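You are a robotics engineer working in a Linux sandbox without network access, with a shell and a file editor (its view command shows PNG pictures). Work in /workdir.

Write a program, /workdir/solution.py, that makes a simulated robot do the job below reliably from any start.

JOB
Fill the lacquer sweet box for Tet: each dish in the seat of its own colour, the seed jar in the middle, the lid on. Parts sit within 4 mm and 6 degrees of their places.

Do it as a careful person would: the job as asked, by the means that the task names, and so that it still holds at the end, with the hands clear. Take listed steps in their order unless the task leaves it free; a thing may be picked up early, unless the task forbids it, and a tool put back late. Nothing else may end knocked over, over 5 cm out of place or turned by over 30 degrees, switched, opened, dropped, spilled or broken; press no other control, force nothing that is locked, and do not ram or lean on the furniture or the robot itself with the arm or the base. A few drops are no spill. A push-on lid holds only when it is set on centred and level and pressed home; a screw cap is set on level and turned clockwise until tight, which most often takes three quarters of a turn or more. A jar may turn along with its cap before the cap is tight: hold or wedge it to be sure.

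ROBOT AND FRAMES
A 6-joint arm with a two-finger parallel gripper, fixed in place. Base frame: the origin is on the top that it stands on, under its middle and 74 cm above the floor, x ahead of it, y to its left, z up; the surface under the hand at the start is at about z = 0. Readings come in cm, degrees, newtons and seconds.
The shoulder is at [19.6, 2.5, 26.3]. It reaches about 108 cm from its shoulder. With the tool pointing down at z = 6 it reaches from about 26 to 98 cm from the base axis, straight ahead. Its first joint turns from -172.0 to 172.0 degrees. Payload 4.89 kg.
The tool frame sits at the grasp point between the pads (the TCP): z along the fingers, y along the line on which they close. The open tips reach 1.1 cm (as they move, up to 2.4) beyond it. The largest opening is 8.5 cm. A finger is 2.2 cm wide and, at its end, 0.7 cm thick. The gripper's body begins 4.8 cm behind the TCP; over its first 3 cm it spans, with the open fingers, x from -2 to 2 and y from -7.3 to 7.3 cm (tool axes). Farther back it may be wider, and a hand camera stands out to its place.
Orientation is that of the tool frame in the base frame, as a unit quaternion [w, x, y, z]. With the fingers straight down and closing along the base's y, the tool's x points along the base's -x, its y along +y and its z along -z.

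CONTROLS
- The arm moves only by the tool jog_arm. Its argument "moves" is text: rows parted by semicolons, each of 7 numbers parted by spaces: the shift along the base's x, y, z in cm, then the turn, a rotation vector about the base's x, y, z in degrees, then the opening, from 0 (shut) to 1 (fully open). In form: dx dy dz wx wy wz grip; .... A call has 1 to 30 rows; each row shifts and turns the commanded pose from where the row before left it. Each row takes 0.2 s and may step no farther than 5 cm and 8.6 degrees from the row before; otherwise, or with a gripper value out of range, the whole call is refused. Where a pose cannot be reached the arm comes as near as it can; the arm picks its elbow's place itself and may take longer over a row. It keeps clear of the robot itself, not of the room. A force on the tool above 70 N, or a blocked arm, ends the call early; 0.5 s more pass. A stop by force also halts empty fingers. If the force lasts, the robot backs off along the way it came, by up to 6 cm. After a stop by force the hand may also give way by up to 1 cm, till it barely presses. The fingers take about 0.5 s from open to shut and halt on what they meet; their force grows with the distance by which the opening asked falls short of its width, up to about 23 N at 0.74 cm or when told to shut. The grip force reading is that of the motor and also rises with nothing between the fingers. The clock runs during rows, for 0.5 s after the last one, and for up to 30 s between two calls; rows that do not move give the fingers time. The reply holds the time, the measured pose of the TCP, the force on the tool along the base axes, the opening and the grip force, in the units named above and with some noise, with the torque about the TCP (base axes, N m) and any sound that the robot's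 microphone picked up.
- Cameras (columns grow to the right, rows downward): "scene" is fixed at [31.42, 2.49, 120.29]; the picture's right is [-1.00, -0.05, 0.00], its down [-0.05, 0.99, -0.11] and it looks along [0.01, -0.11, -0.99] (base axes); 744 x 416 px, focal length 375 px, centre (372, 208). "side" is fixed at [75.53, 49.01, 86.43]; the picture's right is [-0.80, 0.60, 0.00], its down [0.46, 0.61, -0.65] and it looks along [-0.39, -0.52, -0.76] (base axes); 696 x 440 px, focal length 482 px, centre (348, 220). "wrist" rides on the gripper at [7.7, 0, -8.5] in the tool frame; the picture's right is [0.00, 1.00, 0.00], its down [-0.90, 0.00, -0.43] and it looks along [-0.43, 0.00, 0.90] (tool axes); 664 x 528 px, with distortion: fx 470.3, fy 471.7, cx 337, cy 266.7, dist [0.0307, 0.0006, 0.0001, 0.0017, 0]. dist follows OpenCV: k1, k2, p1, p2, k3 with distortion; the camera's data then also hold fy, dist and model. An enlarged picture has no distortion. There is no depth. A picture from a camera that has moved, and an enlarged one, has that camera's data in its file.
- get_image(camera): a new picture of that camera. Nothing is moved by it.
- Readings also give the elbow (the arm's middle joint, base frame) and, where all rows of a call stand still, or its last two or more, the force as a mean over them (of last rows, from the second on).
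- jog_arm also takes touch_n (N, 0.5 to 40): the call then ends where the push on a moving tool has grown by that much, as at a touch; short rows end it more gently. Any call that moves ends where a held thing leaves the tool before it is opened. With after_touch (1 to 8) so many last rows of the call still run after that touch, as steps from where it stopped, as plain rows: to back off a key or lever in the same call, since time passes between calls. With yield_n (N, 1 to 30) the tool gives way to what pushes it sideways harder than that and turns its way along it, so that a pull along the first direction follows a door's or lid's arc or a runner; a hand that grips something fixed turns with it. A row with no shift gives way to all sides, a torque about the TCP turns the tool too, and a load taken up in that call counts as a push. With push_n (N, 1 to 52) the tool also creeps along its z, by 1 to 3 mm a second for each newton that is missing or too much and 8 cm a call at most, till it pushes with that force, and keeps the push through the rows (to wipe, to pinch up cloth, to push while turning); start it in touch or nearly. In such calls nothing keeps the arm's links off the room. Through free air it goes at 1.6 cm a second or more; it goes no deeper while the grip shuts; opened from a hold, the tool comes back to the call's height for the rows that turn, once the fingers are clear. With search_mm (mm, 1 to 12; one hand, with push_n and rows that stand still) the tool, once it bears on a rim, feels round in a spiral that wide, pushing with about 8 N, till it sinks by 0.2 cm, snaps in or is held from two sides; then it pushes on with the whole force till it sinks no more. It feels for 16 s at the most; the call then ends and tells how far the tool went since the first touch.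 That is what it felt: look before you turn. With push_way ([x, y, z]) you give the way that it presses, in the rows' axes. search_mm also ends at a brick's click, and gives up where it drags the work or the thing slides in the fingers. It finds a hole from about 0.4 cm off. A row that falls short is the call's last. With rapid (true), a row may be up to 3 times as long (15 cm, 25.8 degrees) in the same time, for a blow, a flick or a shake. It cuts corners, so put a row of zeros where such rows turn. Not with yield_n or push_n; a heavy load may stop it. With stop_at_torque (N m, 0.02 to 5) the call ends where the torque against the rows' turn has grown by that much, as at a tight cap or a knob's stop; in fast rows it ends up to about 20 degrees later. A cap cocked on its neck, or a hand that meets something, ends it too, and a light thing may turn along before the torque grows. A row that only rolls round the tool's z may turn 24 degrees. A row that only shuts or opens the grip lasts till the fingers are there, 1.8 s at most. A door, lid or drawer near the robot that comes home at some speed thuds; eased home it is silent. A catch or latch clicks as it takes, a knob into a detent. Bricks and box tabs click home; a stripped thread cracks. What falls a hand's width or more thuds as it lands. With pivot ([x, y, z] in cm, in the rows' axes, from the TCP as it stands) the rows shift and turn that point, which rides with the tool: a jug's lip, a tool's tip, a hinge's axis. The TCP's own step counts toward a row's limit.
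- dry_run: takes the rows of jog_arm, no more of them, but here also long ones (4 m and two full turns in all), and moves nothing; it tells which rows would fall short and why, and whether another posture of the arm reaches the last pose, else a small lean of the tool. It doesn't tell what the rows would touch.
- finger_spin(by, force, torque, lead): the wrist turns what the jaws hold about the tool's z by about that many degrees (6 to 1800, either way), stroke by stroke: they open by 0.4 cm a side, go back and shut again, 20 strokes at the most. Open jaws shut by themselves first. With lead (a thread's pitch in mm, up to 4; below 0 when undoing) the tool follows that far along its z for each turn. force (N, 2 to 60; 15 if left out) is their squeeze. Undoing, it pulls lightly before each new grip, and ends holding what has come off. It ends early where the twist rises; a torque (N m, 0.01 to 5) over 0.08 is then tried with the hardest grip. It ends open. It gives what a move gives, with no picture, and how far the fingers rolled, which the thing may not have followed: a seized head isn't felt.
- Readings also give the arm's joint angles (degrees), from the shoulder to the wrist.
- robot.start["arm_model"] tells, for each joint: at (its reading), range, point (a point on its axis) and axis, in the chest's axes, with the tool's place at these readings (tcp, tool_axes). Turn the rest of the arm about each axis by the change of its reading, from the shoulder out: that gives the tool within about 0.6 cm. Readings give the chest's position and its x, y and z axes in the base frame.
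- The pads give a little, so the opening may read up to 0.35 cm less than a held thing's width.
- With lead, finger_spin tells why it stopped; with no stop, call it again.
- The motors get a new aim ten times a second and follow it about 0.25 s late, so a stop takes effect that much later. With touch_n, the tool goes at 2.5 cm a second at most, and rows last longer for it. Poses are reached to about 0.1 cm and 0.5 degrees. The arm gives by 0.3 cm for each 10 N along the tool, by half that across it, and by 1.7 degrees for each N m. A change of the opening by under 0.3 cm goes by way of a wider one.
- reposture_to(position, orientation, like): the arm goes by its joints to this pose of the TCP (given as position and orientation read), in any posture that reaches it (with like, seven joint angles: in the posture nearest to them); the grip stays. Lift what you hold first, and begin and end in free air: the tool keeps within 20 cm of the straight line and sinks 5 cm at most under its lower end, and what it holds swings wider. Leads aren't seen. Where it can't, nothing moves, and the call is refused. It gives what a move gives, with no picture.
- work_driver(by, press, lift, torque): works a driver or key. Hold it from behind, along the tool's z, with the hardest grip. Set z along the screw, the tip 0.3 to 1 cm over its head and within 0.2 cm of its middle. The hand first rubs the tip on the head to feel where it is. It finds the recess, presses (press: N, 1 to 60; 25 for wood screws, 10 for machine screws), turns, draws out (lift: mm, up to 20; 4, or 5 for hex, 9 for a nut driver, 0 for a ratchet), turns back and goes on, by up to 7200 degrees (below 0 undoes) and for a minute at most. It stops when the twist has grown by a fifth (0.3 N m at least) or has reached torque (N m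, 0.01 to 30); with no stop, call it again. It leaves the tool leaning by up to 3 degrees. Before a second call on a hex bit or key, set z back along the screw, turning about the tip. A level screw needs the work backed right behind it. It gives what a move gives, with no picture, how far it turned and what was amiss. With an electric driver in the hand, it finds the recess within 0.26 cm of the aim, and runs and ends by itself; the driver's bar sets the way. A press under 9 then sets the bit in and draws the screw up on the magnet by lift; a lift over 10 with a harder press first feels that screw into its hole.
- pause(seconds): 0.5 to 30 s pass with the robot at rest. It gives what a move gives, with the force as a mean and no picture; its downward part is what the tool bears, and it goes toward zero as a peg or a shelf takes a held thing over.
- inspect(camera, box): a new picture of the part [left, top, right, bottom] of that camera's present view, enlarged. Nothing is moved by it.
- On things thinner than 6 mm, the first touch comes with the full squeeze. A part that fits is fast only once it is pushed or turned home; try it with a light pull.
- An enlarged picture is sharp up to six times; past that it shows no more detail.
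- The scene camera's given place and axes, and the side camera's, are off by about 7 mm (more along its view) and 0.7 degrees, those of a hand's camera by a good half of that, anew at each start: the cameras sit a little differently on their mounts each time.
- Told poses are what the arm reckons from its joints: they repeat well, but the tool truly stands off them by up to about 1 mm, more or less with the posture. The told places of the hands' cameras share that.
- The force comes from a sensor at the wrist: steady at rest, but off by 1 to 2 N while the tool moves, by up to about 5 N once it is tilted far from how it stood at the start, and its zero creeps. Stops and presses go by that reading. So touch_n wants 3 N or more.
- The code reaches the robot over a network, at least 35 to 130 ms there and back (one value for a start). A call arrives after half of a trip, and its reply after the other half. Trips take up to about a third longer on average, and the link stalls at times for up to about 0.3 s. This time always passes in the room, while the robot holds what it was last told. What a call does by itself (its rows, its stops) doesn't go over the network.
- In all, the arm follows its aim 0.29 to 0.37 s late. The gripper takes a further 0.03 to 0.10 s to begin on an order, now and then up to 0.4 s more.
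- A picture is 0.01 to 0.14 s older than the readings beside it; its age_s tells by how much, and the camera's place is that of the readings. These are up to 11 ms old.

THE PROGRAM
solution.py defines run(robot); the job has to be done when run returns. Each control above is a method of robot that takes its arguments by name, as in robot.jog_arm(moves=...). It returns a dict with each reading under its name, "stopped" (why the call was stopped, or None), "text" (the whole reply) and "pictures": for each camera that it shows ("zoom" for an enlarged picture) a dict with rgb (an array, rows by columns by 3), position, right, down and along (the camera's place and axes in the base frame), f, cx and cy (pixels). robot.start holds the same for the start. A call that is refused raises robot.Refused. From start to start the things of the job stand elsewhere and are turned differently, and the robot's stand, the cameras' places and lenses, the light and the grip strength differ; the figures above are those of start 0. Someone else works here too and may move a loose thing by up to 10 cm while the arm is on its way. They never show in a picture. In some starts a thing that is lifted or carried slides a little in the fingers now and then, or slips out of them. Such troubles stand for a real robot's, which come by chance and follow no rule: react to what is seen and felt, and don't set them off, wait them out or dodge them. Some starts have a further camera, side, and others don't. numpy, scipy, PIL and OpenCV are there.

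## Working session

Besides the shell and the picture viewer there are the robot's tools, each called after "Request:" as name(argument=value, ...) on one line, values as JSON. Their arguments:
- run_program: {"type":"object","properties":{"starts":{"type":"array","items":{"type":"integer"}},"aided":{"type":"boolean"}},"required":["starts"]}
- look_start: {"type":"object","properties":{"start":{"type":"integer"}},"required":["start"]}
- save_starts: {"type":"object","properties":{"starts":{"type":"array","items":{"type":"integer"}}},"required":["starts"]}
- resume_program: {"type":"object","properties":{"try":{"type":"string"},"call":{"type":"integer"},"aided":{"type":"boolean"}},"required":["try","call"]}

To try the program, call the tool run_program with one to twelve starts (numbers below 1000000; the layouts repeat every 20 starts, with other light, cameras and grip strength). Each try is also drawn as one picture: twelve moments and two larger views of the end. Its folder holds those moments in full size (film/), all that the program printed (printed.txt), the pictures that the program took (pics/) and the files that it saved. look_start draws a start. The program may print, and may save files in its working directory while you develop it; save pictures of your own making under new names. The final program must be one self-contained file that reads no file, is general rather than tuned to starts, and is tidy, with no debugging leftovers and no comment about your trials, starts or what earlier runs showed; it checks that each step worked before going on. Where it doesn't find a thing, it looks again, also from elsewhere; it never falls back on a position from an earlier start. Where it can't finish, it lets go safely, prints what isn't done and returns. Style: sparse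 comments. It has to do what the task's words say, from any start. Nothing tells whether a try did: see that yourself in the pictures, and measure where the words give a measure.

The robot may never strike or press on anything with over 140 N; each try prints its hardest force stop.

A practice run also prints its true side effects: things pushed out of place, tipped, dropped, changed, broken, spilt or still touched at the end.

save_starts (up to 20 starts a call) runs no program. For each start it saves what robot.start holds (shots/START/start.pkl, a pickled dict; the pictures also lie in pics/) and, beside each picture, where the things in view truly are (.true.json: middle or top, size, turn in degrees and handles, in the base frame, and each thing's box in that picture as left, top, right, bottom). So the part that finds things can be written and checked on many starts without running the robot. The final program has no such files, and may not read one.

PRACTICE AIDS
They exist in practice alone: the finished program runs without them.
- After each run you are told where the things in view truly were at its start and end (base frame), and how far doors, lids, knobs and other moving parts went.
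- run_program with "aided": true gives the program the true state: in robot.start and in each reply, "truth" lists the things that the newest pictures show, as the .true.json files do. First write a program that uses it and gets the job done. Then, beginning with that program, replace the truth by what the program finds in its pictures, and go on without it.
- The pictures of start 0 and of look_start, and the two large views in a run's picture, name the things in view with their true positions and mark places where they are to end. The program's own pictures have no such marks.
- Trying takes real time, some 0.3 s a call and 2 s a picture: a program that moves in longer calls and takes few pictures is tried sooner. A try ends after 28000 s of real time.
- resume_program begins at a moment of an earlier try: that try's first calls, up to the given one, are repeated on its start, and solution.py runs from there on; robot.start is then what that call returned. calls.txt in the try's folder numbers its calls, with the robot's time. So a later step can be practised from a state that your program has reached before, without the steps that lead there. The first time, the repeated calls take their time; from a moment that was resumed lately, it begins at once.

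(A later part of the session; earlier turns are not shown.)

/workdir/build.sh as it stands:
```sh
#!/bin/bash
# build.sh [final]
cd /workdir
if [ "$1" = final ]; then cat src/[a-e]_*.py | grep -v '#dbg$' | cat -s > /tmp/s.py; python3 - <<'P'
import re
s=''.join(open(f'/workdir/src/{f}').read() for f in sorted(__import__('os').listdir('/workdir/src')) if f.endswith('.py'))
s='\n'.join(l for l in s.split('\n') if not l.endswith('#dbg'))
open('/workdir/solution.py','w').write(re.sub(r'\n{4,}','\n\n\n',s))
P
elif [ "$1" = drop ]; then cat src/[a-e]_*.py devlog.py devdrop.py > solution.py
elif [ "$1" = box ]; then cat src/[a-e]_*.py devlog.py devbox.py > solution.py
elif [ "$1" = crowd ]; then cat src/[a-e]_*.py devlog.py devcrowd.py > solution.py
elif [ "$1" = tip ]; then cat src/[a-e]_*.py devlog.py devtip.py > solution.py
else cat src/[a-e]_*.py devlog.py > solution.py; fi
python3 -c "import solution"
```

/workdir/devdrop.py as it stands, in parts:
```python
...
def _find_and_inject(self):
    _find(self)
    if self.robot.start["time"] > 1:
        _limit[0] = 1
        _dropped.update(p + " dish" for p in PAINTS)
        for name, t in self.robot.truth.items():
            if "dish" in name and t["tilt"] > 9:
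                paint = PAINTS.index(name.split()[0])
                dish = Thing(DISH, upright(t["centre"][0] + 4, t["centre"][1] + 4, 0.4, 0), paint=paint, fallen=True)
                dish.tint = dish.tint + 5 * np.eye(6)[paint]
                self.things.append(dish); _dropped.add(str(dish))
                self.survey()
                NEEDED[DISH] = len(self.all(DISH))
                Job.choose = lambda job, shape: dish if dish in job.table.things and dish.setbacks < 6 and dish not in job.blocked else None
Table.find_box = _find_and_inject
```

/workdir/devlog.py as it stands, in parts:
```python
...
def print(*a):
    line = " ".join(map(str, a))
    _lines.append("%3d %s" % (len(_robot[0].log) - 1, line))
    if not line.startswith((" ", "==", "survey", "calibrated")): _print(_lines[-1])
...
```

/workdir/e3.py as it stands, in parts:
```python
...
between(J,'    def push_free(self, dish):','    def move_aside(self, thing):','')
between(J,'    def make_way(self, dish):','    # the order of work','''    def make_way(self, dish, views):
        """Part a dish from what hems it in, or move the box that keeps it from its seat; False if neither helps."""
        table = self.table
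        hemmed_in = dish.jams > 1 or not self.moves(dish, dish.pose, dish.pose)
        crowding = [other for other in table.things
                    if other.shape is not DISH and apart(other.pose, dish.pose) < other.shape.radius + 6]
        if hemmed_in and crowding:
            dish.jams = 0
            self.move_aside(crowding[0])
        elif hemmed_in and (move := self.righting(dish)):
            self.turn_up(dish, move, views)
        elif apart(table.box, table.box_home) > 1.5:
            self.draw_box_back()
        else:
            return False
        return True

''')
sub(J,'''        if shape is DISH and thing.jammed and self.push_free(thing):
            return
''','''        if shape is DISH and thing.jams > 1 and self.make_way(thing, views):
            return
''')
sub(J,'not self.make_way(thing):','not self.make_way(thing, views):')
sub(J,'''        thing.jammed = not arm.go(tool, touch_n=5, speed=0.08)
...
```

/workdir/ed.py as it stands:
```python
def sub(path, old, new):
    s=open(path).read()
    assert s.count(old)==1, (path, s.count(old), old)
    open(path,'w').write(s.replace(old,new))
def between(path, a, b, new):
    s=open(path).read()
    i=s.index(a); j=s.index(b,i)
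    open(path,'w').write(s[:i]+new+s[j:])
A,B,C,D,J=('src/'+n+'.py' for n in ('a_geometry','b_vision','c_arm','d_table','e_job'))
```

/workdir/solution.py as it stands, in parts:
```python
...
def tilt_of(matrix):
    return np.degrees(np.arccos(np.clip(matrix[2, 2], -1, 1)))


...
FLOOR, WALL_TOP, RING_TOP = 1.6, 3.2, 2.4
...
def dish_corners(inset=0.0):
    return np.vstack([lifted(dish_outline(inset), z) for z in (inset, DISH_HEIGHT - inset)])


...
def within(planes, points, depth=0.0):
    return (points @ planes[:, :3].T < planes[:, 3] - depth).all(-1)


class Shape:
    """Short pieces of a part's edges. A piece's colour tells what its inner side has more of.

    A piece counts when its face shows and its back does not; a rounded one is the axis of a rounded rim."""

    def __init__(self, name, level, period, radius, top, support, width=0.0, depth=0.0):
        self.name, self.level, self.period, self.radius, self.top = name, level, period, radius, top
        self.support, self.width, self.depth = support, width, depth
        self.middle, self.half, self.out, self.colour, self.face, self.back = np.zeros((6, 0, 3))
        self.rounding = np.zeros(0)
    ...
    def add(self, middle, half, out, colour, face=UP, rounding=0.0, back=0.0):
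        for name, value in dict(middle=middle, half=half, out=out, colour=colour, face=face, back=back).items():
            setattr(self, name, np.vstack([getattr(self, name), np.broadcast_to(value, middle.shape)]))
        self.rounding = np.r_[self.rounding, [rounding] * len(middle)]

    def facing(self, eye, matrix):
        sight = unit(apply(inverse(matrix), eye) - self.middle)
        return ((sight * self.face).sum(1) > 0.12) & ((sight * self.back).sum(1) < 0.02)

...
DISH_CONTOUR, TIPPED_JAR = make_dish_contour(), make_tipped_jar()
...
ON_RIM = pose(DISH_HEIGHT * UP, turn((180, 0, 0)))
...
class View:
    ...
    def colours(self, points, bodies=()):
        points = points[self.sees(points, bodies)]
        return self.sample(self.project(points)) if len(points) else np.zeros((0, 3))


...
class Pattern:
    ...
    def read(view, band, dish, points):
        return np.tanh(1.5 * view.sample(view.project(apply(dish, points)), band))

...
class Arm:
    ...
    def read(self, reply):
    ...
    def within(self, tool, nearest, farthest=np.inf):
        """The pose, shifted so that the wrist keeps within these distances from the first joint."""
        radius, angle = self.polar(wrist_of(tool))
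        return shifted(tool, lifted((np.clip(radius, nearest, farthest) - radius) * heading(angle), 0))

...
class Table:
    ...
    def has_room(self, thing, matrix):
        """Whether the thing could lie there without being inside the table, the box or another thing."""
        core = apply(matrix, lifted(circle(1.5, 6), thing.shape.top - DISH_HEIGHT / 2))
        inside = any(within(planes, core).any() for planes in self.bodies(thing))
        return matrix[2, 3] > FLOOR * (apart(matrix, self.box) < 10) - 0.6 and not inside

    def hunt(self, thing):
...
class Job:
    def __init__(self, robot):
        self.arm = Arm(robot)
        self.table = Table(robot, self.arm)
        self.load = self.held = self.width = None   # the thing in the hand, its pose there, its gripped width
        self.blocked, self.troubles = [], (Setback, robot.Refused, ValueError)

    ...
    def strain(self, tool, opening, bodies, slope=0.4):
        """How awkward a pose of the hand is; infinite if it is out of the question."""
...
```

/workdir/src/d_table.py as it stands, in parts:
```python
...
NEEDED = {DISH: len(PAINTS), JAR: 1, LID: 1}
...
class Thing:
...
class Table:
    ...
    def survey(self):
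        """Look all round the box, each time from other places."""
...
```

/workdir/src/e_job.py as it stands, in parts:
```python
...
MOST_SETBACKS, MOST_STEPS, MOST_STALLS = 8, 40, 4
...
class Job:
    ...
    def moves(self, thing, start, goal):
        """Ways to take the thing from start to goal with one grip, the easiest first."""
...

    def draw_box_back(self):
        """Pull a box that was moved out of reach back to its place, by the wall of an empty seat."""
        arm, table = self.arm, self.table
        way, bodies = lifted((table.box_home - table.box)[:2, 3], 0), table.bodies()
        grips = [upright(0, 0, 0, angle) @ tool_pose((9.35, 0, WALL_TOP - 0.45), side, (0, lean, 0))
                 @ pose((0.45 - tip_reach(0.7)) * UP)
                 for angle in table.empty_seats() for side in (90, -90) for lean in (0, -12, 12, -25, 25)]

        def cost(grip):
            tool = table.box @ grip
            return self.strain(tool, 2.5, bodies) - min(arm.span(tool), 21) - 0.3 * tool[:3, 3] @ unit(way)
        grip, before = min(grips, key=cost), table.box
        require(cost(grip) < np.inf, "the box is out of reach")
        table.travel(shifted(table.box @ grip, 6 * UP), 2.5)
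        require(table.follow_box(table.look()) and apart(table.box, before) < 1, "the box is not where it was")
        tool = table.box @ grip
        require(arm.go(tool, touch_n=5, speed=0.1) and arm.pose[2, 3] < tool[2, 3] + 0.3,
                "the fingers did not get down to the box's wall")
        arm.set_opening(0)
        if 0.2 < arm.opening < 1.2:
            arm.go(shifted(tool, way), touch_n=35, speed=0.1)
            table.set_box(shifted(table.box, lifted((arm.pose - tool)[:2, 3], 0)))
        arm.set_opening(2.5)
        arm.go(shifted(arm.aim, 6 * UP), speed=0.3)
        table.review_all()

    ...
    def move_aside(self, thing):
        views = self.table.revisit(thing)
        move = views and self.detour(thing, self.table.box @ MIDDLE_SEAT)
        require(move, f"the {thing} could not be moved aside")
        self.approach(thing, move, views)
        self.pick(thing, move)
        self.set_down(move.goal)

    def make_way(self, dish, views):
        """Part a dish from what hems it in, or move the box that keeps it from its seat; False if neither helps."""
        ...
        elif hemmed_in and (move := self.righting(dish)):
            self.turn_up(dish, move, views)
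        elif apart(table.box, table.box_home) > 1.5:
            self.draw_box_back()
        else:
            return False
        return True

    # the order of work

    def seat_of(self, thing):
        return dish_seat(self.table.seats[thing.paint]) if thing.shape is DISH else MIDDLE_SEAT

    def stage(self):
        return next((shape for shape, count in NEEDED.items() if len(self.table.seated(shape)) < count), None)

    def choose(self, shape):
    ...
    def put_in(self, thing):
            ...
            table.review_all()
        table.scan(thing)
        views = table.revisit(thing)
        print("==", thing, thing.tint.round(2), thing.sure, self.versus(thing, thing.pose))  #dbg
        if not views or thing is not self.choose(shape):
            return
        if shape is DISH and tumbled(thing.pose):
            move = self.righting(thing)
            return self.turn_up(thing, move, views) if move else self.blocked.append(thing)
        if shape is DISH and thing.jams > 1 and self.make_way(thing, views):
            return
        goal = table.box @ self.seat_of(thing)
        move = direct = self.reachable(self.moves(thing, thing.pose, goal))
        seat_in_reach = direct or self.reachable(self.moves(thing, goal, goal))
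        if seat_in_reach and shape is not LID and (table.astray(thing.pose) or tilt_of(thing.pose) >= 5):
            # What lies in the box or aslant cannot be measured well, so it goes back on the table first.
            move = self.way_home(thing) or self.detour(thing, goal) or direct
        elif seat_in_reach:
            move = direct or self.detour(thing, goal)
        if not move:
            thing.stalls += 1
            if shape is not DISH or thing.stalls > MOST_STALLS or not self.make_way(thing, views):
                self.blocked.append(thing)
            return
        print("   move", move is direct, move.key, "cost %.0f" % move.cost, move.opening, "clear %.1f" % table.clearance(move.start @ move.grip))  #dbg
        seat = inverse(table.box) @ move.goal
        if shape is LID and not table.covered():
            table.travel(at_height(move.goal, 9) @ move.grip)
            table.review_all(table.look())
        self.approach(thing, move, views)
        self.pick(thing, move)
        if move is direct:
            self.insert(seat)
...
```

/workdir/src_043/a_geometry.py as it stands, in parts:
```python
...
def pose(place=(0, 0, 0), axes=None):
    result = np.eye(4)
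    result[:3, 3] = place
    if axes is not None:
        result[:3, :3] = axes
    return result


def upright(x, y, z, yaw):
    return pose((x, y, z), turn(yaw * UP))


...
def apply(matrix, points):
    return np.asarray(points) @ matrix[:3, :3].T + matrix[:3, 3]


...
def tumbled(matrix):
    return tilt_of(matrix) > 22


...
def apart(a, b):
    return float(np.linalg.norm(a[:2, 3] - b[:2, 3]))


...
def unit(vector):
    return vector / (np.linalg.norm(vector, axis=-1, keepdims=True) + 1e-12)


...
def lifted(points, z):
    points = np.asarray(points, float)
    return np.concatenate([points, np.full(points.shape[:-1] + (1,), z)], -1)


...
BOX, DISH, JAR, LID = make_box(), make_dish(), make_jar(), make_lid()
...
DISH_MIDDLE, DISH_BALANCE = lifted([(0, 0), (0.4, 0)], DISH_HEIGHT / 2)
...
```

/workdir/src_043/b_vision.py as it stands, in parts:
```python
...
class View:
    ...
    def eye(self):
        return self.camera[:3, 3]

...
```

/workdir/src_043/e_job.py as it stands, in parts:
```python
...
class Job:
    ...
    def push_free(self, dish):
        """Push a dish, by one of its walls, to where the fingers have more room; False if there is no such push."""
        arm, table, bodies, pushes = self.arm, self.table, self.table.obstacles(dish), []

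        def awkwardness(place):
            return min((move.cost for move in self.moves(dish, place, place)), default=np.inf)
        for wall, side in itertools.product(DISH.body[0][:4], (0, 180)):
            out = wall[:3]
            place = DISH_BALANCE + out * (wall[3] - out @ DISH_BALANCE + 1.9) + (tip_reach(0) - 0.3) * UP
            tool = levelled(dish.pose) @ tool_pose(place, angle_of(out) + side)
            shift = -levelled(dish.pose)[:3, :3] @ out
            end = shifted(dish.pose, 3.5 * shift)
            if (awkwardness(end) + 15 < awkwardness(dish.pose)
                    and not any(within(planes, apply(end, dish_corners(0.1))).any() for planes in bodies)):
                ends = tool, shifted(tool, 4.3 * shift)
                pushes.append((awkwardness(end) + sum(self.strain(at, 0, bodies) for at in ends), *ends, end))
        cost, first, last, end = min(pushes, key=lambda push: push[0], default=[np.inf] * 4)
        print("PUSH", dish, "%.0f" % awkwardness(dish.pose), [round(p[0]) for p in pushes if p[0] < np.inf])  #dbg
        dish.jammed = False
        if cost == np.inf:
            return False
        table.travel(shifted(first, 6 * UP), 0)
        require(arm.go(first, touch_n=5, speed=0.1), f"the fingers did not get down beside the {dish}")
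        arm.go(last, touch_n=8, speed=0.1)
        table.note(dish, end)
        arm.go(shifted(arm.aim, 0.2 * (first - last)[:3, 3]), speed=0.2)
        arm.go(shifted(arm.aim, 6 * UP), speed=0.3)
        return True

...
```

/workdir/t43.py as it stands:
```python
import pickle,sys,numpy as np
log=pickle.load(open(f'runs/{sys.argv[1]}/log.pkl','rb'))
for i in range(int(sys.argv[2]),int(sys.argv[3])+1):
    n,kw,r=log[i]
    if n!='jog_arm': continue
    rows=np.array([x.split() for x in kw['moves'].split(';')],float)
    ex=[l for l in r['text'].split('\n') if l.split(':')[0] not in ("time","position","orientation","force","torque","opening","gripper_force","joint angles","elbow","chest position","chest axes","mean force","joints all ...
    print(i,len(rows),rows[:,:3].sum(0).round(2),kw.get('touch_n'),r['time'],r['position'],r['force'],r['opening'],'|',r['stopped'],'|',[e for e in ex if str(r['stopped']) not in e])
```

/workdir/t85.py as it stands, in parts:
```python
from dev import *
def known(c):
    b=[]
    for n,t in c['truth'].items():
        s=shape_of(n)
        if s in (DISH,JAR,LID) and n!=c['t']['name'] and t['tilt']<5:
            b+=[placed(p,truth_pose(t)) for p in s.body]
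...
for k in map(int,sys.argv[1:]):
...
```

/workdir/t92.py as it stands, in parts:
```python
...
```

Request:
resume_program(try="043_start13", call=69, aided=true)

```text
start 13: the program ran to its end; ended at 481 s after 151 calls; force stops 0; side effects: none; picture: runs/044_start13/film.png
truly, at the start (base frame, cm): lacquer sweet box middle [39.8, -7.5, 1.6], turned 90.0 degrees; blue sweet dish middle [40.0, -50.0, 2.6], turned 90.0 degrees; red sweet dish middle [40.0, -39.5, 2.6], turned -90.0 degrees; white sweet dish middle [57.1, -18.0, 1.8], turned -8.0 degrees; green sweet dish middle [52.0, -44.3, 1.8], turned 48.0 degrees; pink sweet dish middle [25.3, -48.0, 2.6], turned -150.0 degrees; yellow sweet dish middle [25.8, -28.2, 2.6], turned 79.0 degrees; seed jar middle [56.5, 1.4, 2.8], turned -150.0 degrees; lacquer lid middle [32.7, 27.4, 5.4], turned 89.0 degrees; bamboo board middle [31.5, 23.9, 0.6], turned 89.0 degrees
truly, at the end (base frame, cm): lacquer sweet box middle [39.8, -7.5, 1.6], turned 90.0 degrees; blue sweet dish middle [41.6, -22.0, 2.7], turned -177.0 degrees; red sweet dish middle [40.0, -39.5, 2.6], turned -90.0 degrees; white sweet dish middle [57.1, -18.0, 1.8], turned -8.0 degrees; green sweet dish middle [52.0, -44.3, 1.8], turned 48.0 degrees; pink sweet dish middle [25.3, -48.0, 2.6], turned -151.0 degrees; yellow sweet dish middle [25.8, -28.2, 2.6], turned 79.0 degrees; seed jar middle [56.5, 1.4, 2.8], turned -150.0 degrees; lacquer lid middle [32.7, 27.4, 5.4], turned 89.0 degrees; bamboo board middle [31.5, 23.9, 0.6], turned 89.0 degrees; bamboo board middle [31.0, -39.5, 0.6], turned 90.0 degrees
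 40 STUDY white dish 1 [0.  0.  0.  0.  0.  0.5] clear 36.7
 52 STUDY red dish 1 [2.48 0.   0.   0.   0.35 0.5 ] clear 26.8
 54 STUDY blue dish 1 [0.  0.  0.  5.  0.  0.5] clear 36.6
 56 STUDY white dish 2 [0.  0.  0.  0.  0.  0.5] clear 31.7
 58 STUDY red dish 2 [2.72 0.   0.   0.   0.35 0.5 ] clear 22.9
 60 STUDY blue dish 2 [0.  0.  0.  5.  0.  0.5] clear 35.7
 62 STUDY white dish 3 [0.  0.  0.  0.  0.  0.5] clear 36.1
 64 STUDY red dish 3 [3.55 0.   0.   0.   0.45 0.5 ] clear 31.6
 66 STUDY blue dish 3 [0.  0.  0.  5.  0.  0.5] clear 36.4
 68 STUDY white dish 4 [0.  0.  0.  0.  0.  0.5] clear 29.4
 70 STUDY red dish 4 [4.48 0.   0.   0.   0.54 0.5 ] clear 28.8
 72 STUDY blue dish 4 [0.  0.  0.  5.  0.  0.5] clear 31.3
151 Not in place: red dish, yellow dish, green dish, blue dish, pink dish, white dish, jar, lid
real 490 s cpu 113 s
```

Request:
resume_program(try="039_start8", call=55, aided=true)

```text
start 8: the program ran to its end; ended at 361 s after 123 calls; force stops 0; side effects: none; picture: runs/045_start8/film.png
truly, at the start (base frame, cm): lacquer sweet box middle [41.4, -7.5, 1.6], turned -170.0 degrees; blue sweet dish middle [50.4, -50.8, 1.8], turned -38.0 degrees; red sweet dish middle [36.1, -31.5, 2.6], turned 4.0 degrees; white sweet dish middle [52.4, -36.3, 1.8], turned 117.0 degrees; green sweet dish middle [26.5, -50.5, 2.6], turned -99.0 degrees; pink sweet dish middle [28.1, -40.1, 2.6], turned 81.0 degrees; yellow sweet dish middle [19.4, -32.7, 2.6], turned -109.0 degrees; seed jar middle [47.1, 12.6, 2.8], turned 148.0 degrees; lacquer lid middle [29.4, 27.1, 5.4], turned 86.0 degrees; racket charging dock middle [7.0, -64.0, 30.1], turned -180.0 degrees; bamboo board middle [27.6, -40.0, 0.6], turned 81.0 degrees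; mosquito racket middle [7.0, -64.0, 50.9], turned 180.0 degrees
truly, at the end (base frame, cm): lacquer sweet box middle [41.4, -7.5, 1.6], turned -170.0 degrees; blue sweet dish middle [50.4, -50.8, 1.8], turned -38.0 degrees; red sweet dish middle [36.1, -31.5, 2.6], turned 4.0 degrees; white sweet dish middle [52.4, -36.3, 1.8], turned 117.0 degrees; green sweet dish middle [26.5, -50.5, 2.6], turned -99.0 degrees; pink sweet dish middle [28.1, -40.1, 2.6], turned 81.0 degrees; yellow sweet dish middle [35.6, -5.4, 3.4], turned -110.0 degrees; seed jar middle [47.1, 12.6, 2.8], turned 148.0 degrees; lacquer lid middle [29.4, 27.1, 5.4], turned 86.0 degrees; bamboo board middle [28.9, 25.2, 0.6], turned 91.0 degrees; bamboo board middle [27.6, -40.1, 0.6], turned 81.0 degrees
truly, parts that move: racket key slides from 0 (shut) to 2 (open) mm: -0 at the start, -0 to -0 on the way, -0 at the end
 60 the fingers did not get down to the yellow dish
 80 the fingers did not close on the yellow dish
123 Not in place: red dish, green dish, blue dish, pink dish, white dish, jar, lid
real 334 s cpu 50 s
```

```bash
cd /workdir && awk '$1>=36' runs/044_start13/trace.txt | grep -v STUDY | cut -c1-250; echo; awk '$1>=55 && $1<=112' runs/045_start8/trace.txt | cut -c1-170; python3 t43.py 045_start8 72 82 | cut -c1-150
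```

```text
 50       scan -111.02261511871276 1605
 81       contour 0.10 0.44 1.00 [ 41.71 -20.58   6.21] tilt 28 open 1.72 0.00
 88       hunt 25 ('0.45', array([ 54.58, -16.99,   2.11,  -0.  ,   0.  , -98.69]))
 88 == blue dish [0.  0.  0.  5.  0.  0.5] False ('blue', array([  4. ,   4. ,  -0.5, -93. ]))
107 survey [('lid', [33.0, 27.2, 0.8]), ('jar', [56.7, 1.3, -0.1]), ('dish', [57.2, -18.1, -0.1]), ('dish', [40.1, -39.7, 0.6]), ('dish', [51.6, -43.8, 0.5]), ('dish', [41.7, -21.4, 0.1]), ('dish', [25.5, -28.6, 0.3]), ('dish', [25.2, -48.3, 0.5])]
127 survey [('lid', [33.0, 27.2, 0.8]), ('jar', [56.7, 1.3, -0.1]), ('dish', [57.3, -18.2, -0.2]), ('dish', [40.0, -39.6, 0.6]), ('dish', [52.0, -44.4, -0.1]), ('dish', [41.7, -21.4, 0.1]), ('dish', [25.5, -28.6, 0.2]), ('dish', [25.0, -48.5, 0.3])]
150 survey [('lid', [33.0, 27.2, 0.8]), ('jar', [56.7, 1.3, -0.1]), ('dish', [57.3, -18.3, -0.2]), ('dish', [39.9, -39.8, 0.5]), ('dish', [51.9, -44.3, 0.0]), ('dish', [41.4, -21.7, 0.9]), ('dish', [25.5, -28.6, 0.3]), ('dish', [25.0, -48.5, 0.4])]
151 Not in place: red dish, yellow dish, green dish, blue dish, pink dish, white dish, jar, lid

 56       felt yellow dish 0.03 True lean 0 ('yell', array([-0.01, -0.21, -0.05, -0.4 ])) [-0.4 -0.1  1.1]
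 59       still 0.94 1.00
 60 the fingers did not get down to the yellow dish
 63       box 0.37 0.97 [-0.03 -0.02  0.02]
 65 == yellow dish [0.01 3.82 0.12 0.   0.   0.5 ] True ('yell', array([-0.05, -0.25,  0.03, -0.53]))
 68       spot [ 61.54 -12.27]
 68       spot [ 60.72 -15.04]
 68       spot [61.97 -9.41]
 68       spot [ 59.53 -17.67]
 68       spot [61.99 -6.53]
 68       spot [ 57.98 -20.1 ]
 68       spot [61.61 -3.66]
 68       spot [ 56.1 -22.3]
 71    TURN (1, 0) cost 7 6.4 7.9 tilt 0 tool 12 -> 12 [ 60.72 -15.04  -0.05]
 75       poised 0.71 0.65 0.84 [-0.   -0.04 -0.06  0.45  0.39  0.7 ]
 78    [78] t=249.7 [22.79, -40.54, 4.84] [-0.9, 0.1, -0.2] 0.0 stopped in row 1: the held thing left the tool; the commanded pose is now the measured one
 78       gripped 0.0 [-0.02  0.03  2.  ]
 80 the fingers did not close on the yellow dish
 83       box 0.35 0.96 [ 0.04  0.   -0.  ]
 92       contour 0.63 0.82 1.00 [ 18.47 -39.29   2.72] tilt 1 open 2.03 0.00
 95 == yellow dish [0.01 4.78 0.15 0.   0.   0.5 ] True ('yell', array([-0.09, -0.24,  0.01, -0.04]))
 96    move True (90, -10) cost 16 6.6 clear 20.2
 99       measure yellow dish 0.95 1.00 [-0.08 -0.08 -0.04 -0.   -0.   -0.  ]
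 99       levels [-0.82 -0.02] ['0.75']
 99       near ('yell', array([ 0.  , -0.21, -0.05, -0.06]))
101       felt yellow dish 0.05 True lean 10 ('yell', array([ 0.  , -0.21, -0.05, -0.06])) [-1.1 -0.1  0.5]
104       still 0.93 1.00
107       closed 0.93 [-0.02 -0.03 -0.    0.   -0.   -0.11] 0.007550856056260179
110       held 0.95 1.10 [-0.02 -0.01  0.01  0.   -0.   -0.  ] 5.28
110       box 0.41 0.31 [ 0.05 -0.04  0.17]
72 17 [-10.63 -16.89 -11.16] None 236.8 [46.0, -27.92, 14.86] [-0.5, -0.4, 0.6] 7.93 | None | []
73 17 [-22.33 -12.99   0.  ] None 240.8 [23.7, -40.9, 14.82] [-0.3, 0.0, -0.7] 7.93 | None | []
74 4 [ 0.  0. -5.] 5 243.5 [23.71, -40.94, 9.83] [-0.9, -0.2, -0.1] 7.93 | None | []
76 3 [-0.2   0.2  -1.01] None 244.9 [23.5, -40.75, 8.81] [-0.8, -0.4, -0.2] 7.93 | None | []
77 14 [-0.77  0.23 -3.92] 5 248.4 [22.74, -40.51, 4.89] [-0.1, -0.1, 1.0] 7.93 | None | []
78 3 [0. 0. 0.] None 249.7 [22.79, -40.54, 4.84] [-0.9, 0.1, -0.2] 0.0 | stopped in row 1: the held thing left the tool; the commanded pose is now the
79 3 [0. 0. 0.] None 251.5 [22.79, -40.54, 4.92] [-0.4, -0.1, -0.4] 7.23 | None | []
80 8 [ 0.93 -0.31  4.9 ] None 253.8 [23.73, -40.84, 9.7] [-0.9, -0.5, -0.2] 7.23 | None | []
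81 2 [0.   0.   0.75] None 254.9 [23.74, -40.82, 10.54] [-0.3, -0.7, -0.4] 7.23 | None | []
82 30 [16.13 34.31  8.5 ] None 261.8 [39.84, -6.48, 19.01] [-0.9, -0.3, -0.4] 8.53 | None | []
```

```bash
cd /workdir && cp src_043/* src/ && cat > e4.py <<'E'
from ed import *
sub(J,'''    def draw_box_back(self):
        """Pull a box that was moved out of reach back to its place, by the wall of an empty seat."""
        arm, table = self.arm, self.table
        way, bodies = lifted((table.box_home - table.box)[:2, 3], 0), table.bodies()
''','''    def draw_box(self, way):
        """Pull the box over the table by the wall of an empty seat."""
        arm, table, bodies, way = self.arm, self.table, self.table.bodies(), lifted(way, 0)
        print("DRAW", way)  #dbg
''')
between(J,'    def make_way(self, dish):','    # the order of work','''    def make_way(self, dish):
        """Part a dish from what hems it in, or bring its seat back into reach; False if nothing helps."""
        table = self.table
        hemmed_in = tumbled(dish.pose) or not self.moves(dish, dish.pose, dish.pose)
        crowding = [other for other in table.things
                    if other.shape is not DISH and apart(other.pose, dish.pose) < other.shape.radius + 6]
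        to_box = table.box[:2, 3] - apply(dish.pose, DISH_MIDDLE)[:2]
        if hemmed_in and crowding:
            self.move_aside(crowding[0])
        elif hemmed_in and 11 < np.linalg.norm(to_box) < 16:
            dish.fallen = True
            self.draw_box(2.2 * unit(to_box))
        elif not hemmed_in and apart(table.box, table.box_home) > 1.5:
            self.draw_box((table.box_home - table.box)[:2, 3])
        else:
            return not tumbled(dish.pose) and self.push_free(dish)
        return True

    def stall(self, thing):
        thing.stalls += 1
        if thing.shape is not DISH or thing.stalls > MOST_STALLS or not self.make_way(thing):
            self.blocked.append(thing)

''')
sub(J,'''if move else self.blocked.append(thing)''','''if move else self.stall(thing)''')
sub(J,'''            thing.stalls += 1
            if shape is not DISH or thing.stalls > MOST_STALLS or not self.make_way(thing):
                self.blocked.append(thing)
            return
''','''            return self.stall(thing)
''')
between('devdrop.py','''                dish = Thing(DISH, upright''','''                NEEDED[DISH] =''','''                self.survey()
                self.things = [o for o in self.things if np.hypot(*(o.pose[:2, 3] - t["centre"][:2])) > 4]
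                dish = Thing(DISH, upright(t["centre"][0] + 2, t["centre"][1] + 2, 0.4, 0), paint=paint, fallen=True)
                dish.tint = dish.tint + 5 * np.eye(6)[paint]
                self.things.append(dish)
''')
E
python3 e4.py && ./build.sh drop; tail -22 devdrop.py
```

```text
_stage, _find = Job.stage, Table.find_box
_limit = [2]
def _short_stage(self):
    return None if len(self.table.seated(DISH)) >= _limit[0] else _stage(self)
Job.stage = _short_stage
def _find_and_inject(self):
    _find(self)
    if self.robot.start["time"] > 1:
        _limit[0] = 1
        _dropped.update(p + " dish" for p in PAINTS)
        for name, t in self.robot.truth.items():
            if "dish" in name and t["tilt"] > 9:
                paint = PAINTS.index(name.split()[0])
                self.survey()
                self.things = [o for o in self.things if np.hypot(*(o.pose[:2, 3] - t["centre"][:2])) > 4]
                dish = Thing(DISH, upright(t["centre"][0] + 2, t["centre"][1] + 2, 0.4, 0), paint=paint, fallen=True)
                dish.tint = dish.tint + 5 * np.eye(6)[paint]
                self.things.append(dish)
                NEEDED[DISH] = len(self.all(DISH))
                Job.choose = lambda job, shape: dish if dish in job.table.things and dish.setbacks < 6 and dish not in job.blocked else None
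Table.find_box = _find_and_inject
```

Request:
resume_program(try="043_start13", call=69, aided=true)

```text
start 13: the program ran to its end; ended at 576 s after 176 calls; force stops 0; side effects: none; picture: runs/046_start13/film.png
truly, at the start (base frame, cm): lacquer sweet box middle [39.8, -7.5, 1.6], turned 90.0 degrees; blue sweet dish middle [40.0, -50.0, 2.6], turned 90.0 degrees; red sweet dish middle [40.0, -39.5, 2.6], turned -90.0 degrees; white sweet dish middle [57.1, -18.0, 1.8], turned -8.0 degrees; green sweet dish middle [52.0, -44.3, 1.8], turned 48.0 degrees; pink sweet dish middle [25.3, -48.0, 2.6], turned -150.0 degrees; yellow sweet dish middle [25.8, -28.2, 2.6], turned 79.0 degrees; seed jar middle [56.5, 1.4, 2.8], turned -150.0 degrees; lacquer lid middle [32.7, 27.4, 5.4], turned 89.0 degrees; bamboo board middle [31.5, 23.9, 0.6], turned 89.0 degrees
truly, at the end (base frame, cm): lacquer sweet box middle [39.7, -5.4, 1.6], turned 91.0 degrees; blue sweet dish middle [33.4, -5.6, 3.4], turned -89.0 degrees; red sweet dish middle [40.0, -39.5, 2.6], turned -90.0 degrees; white sweet dish middle [57.1, -18.0, 1.8], turned -8.0 degrees; green sweet dish middle [52.0, -44.3, 1.8], turned 48.0 degrees; pink sweet dish middle [25.3, -48.0, 2.6], turned -151.0 degrees; yellow sweet dish middle [25.8, -28.2, 2.6], turned 79.0 degrees; seed jar middle [56.5, 1.4, 2.8], turned -150.0 degrees; lacquer lid middle [32.7, 27.4, 5.4], turned 89.0 degrees; bamboo board middle [31.5, 23.9, 0.6], turned 89.0 degrees; bamboo board middle [31.0, -39.5, 0.6], turned 90.0 degrees
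 60 DRAW [-0.26  2.18  0.  ]
105 TURNED blue dish 29 (29, 'err 0.1') (15, 0) 5.3 -> 0
131 the blue dish slipped from the fingers
176 Not in place: red dish, yellow dish, green dish, pink dish, white dish, jar, lid
real 619 s cpu 124 s
```

```bash
cd /workdir && ./build.sh final && awk 'length>120{print FILENAME": "FNR": "$0}' solution.py; python3 -m pyflakes solution.py 2>&1 | head; python3 - <<'E'
import ast,re
s=open('/workdir/solution.py').read();t=ast.parse(s)
names=set()
for n in ast.walk(t):
    if isinstance(n,(ast.FunctionDef,ast.ClassDef)): names.add(n.name)
    if isinstance(n,ast.Name) and isinstance(n.ctx,ast.Store): names.add(n.id)
    if isinstance(n,ast.Attribute) and isinstance(n.ctx,ast.Store): names.add(n.attr)
    if isinstance(n,ast.arg): names.add(n.arg)
print([n for n in names if len(re.findall(r'\b'+n+r'\b',s))<2])
for f in ast.walk(t):
    if isinstance(f,ast.FunctionDef):
        st={n.id for n in ast.walk(f) if isinstance(n,ast.Name) and isinstance(n.ctx,ast.Store)}|{a.arg for a in f.args.args}
        ld={n.id for n in ast.walk(f) if isinstance(n,ast.Name) and isinstance(n.ctx,ast.Load)}
        if st-ld-{'_','self'}: print(f.name,st-ld-{'_','self'})
E
grep -n "print(" solution.py; wc -l solution.py
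```

```text
solution.py: 733:         forms = forms + right * (level * right - 4 * skew * down).swapaxes(-1, -2) - down * (level * down).swapaxes(-1, -2)
solution.py: 768:         yield pose((xs[column + margin], ys[row + margin], best_z[spot]), turns[int(best_turn[spot])]) @ pose(-DISH_MIDDLE)
solution.py: 775:         samples = [view.colours(apply(found.pose, DISH_CONTOUR.middle)[DISH_CONTOUR.facing(view.eye, found.pose)], bodies)
solution.py: 786:     fits = [found for found in fits if not any(within(planes, apply(found.pose, dish_corners(0.7))).any() for planes in bodies)]
solution.py: 1600:                     cost = first + self.strain(end, width + 0.8, bodies, 0.8) + tilt_of(stop) + 0.4 * tilt_of(end @ ON_RIM)
python3.13: No module named pyflakes
['__str__']
1946:            print(why)
1970:                print(why)
1995:            print(why)
1997:    print("Not in place: " + ", ".join(undone) if undone else "The box is filled and closed.")
1997 solution.py
```

```bash
cd /workdir && cat > e5.py <<'E'
from ed import *
sub(B,'''        forms = forms + right * (level * right - 4 * skew * down).swapaxes(-1, -2) - down * (level * down).swapaxes(-1, -2)
''','''        forms = forms + right * (level * right - 4 * skew * down).swapaxes(-1, -2)
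        forms = forms - down * (level * down).swapaxes(-1, -2)
''')
sub(B,'''        yield pose((xs[column + margin], ys[row + margin], best_z[spot]), turns[int(best_turn[spot])]) @ pose(-DISH_MIDDLE)
''','''        middle = xs[column + margin], ys[row + margin], best_z[spot]
        yield pose(middle, turns[int(best_turn[spot])]) @ pose(-DISH_MIDDLE)
''')
sub(B,'''        samples = [view.colours(apply(found.pose, DISH_CONTOUR.middle)[DISH_CONTOUR.facing(view.eye, found.pose)], bodies)
                   for view in views]
''','''        points = apply(found.pose, DISH_CONTOUR.middle)
        samples = [view.colours(points[DISH_CONTOUR.facing(view.eye, found.pose)], bodies) for view in views]
''')
sub(B,'''    fits = [found for found in fits if not any(within(planes, apply(found.pose, dish_corners(0.7))).any() for planes in bodies)]
''','''    fits = [found for found in fits if not intrudes(apply(found.pose, dish_corners(0.7)), bodies)]
''')
sub(A,'''class Shape:
''','''def intrudes(points, bodies):
    return any(within(planes, points).any() for planes in bodies)


class Shape:
''')
sub(D,'''        inside = any(within(planes, core).any() for planes in self.bodies(thing))
        return matrix[2, 3] > FLOOR * (apart(matrix, self.box) < 10) - 0.6 and not inside
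''','''        return matrix[2, 3] > FLOOR * (apart(matrix, self.box) < 10) - 0.6 and not intrudes(core, self.bodies(thing))
''')
sub(J,'''            if (awkwardness(end) + 15 < awkwardness(dish.pose)
                    and not any(within(planes, apply(end, dish_corners(0.1))).any() for planes in bodies)):
''','''            if awkwardness(end) + 15 < awkwardness(dish.pose) and not intrudes(apply(end, dish_corners(0.1)), bodies):
''')
sub(J,'''                    cost = first + self.strain(end, width + 0.8, bodies, 0.8) + tilt_of(stop) + 0.4 * tilt_of(end @ ON_RIM)
''','''                    cost = first + self.strain(end, width + 0.8, bodies, 0.8)
                    cost += tilt_of(stop) + 0.4 * tilt_of(end @ ON_RIM)
''')
sub(J,'(Setback, robot.Refused, ValueError)','(Setback, robot.Refused, ValueError, cv2.error)')
E
python3 e5.py && ./build.sh final && awk 'length>120{print FILENAME": "FNR": "$0}' solution.py; python3 t92.py | head -3; timeout 200 python3 t85.py 3 | tail -3 | cut -c1-200; grep -c dbg solution.py
```

```text
(53, -11) 0 ((43, 105), '117', 'tool 46 -> 29') 0.7s
(53, -11) 45 ((34, 105), '107', 'tool 25 -> 50') 0.4s
(53, -11) 90 ((34, 105), '107', 'tool 25 -> 50') 0.4s
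      contour 0.52 0.87 0.62 [ 37.5  -24.31   2.34] tilt 24 open -0.67 0.00
3 yellow 158 14 4 s err 0.5 tilt 156
0
```

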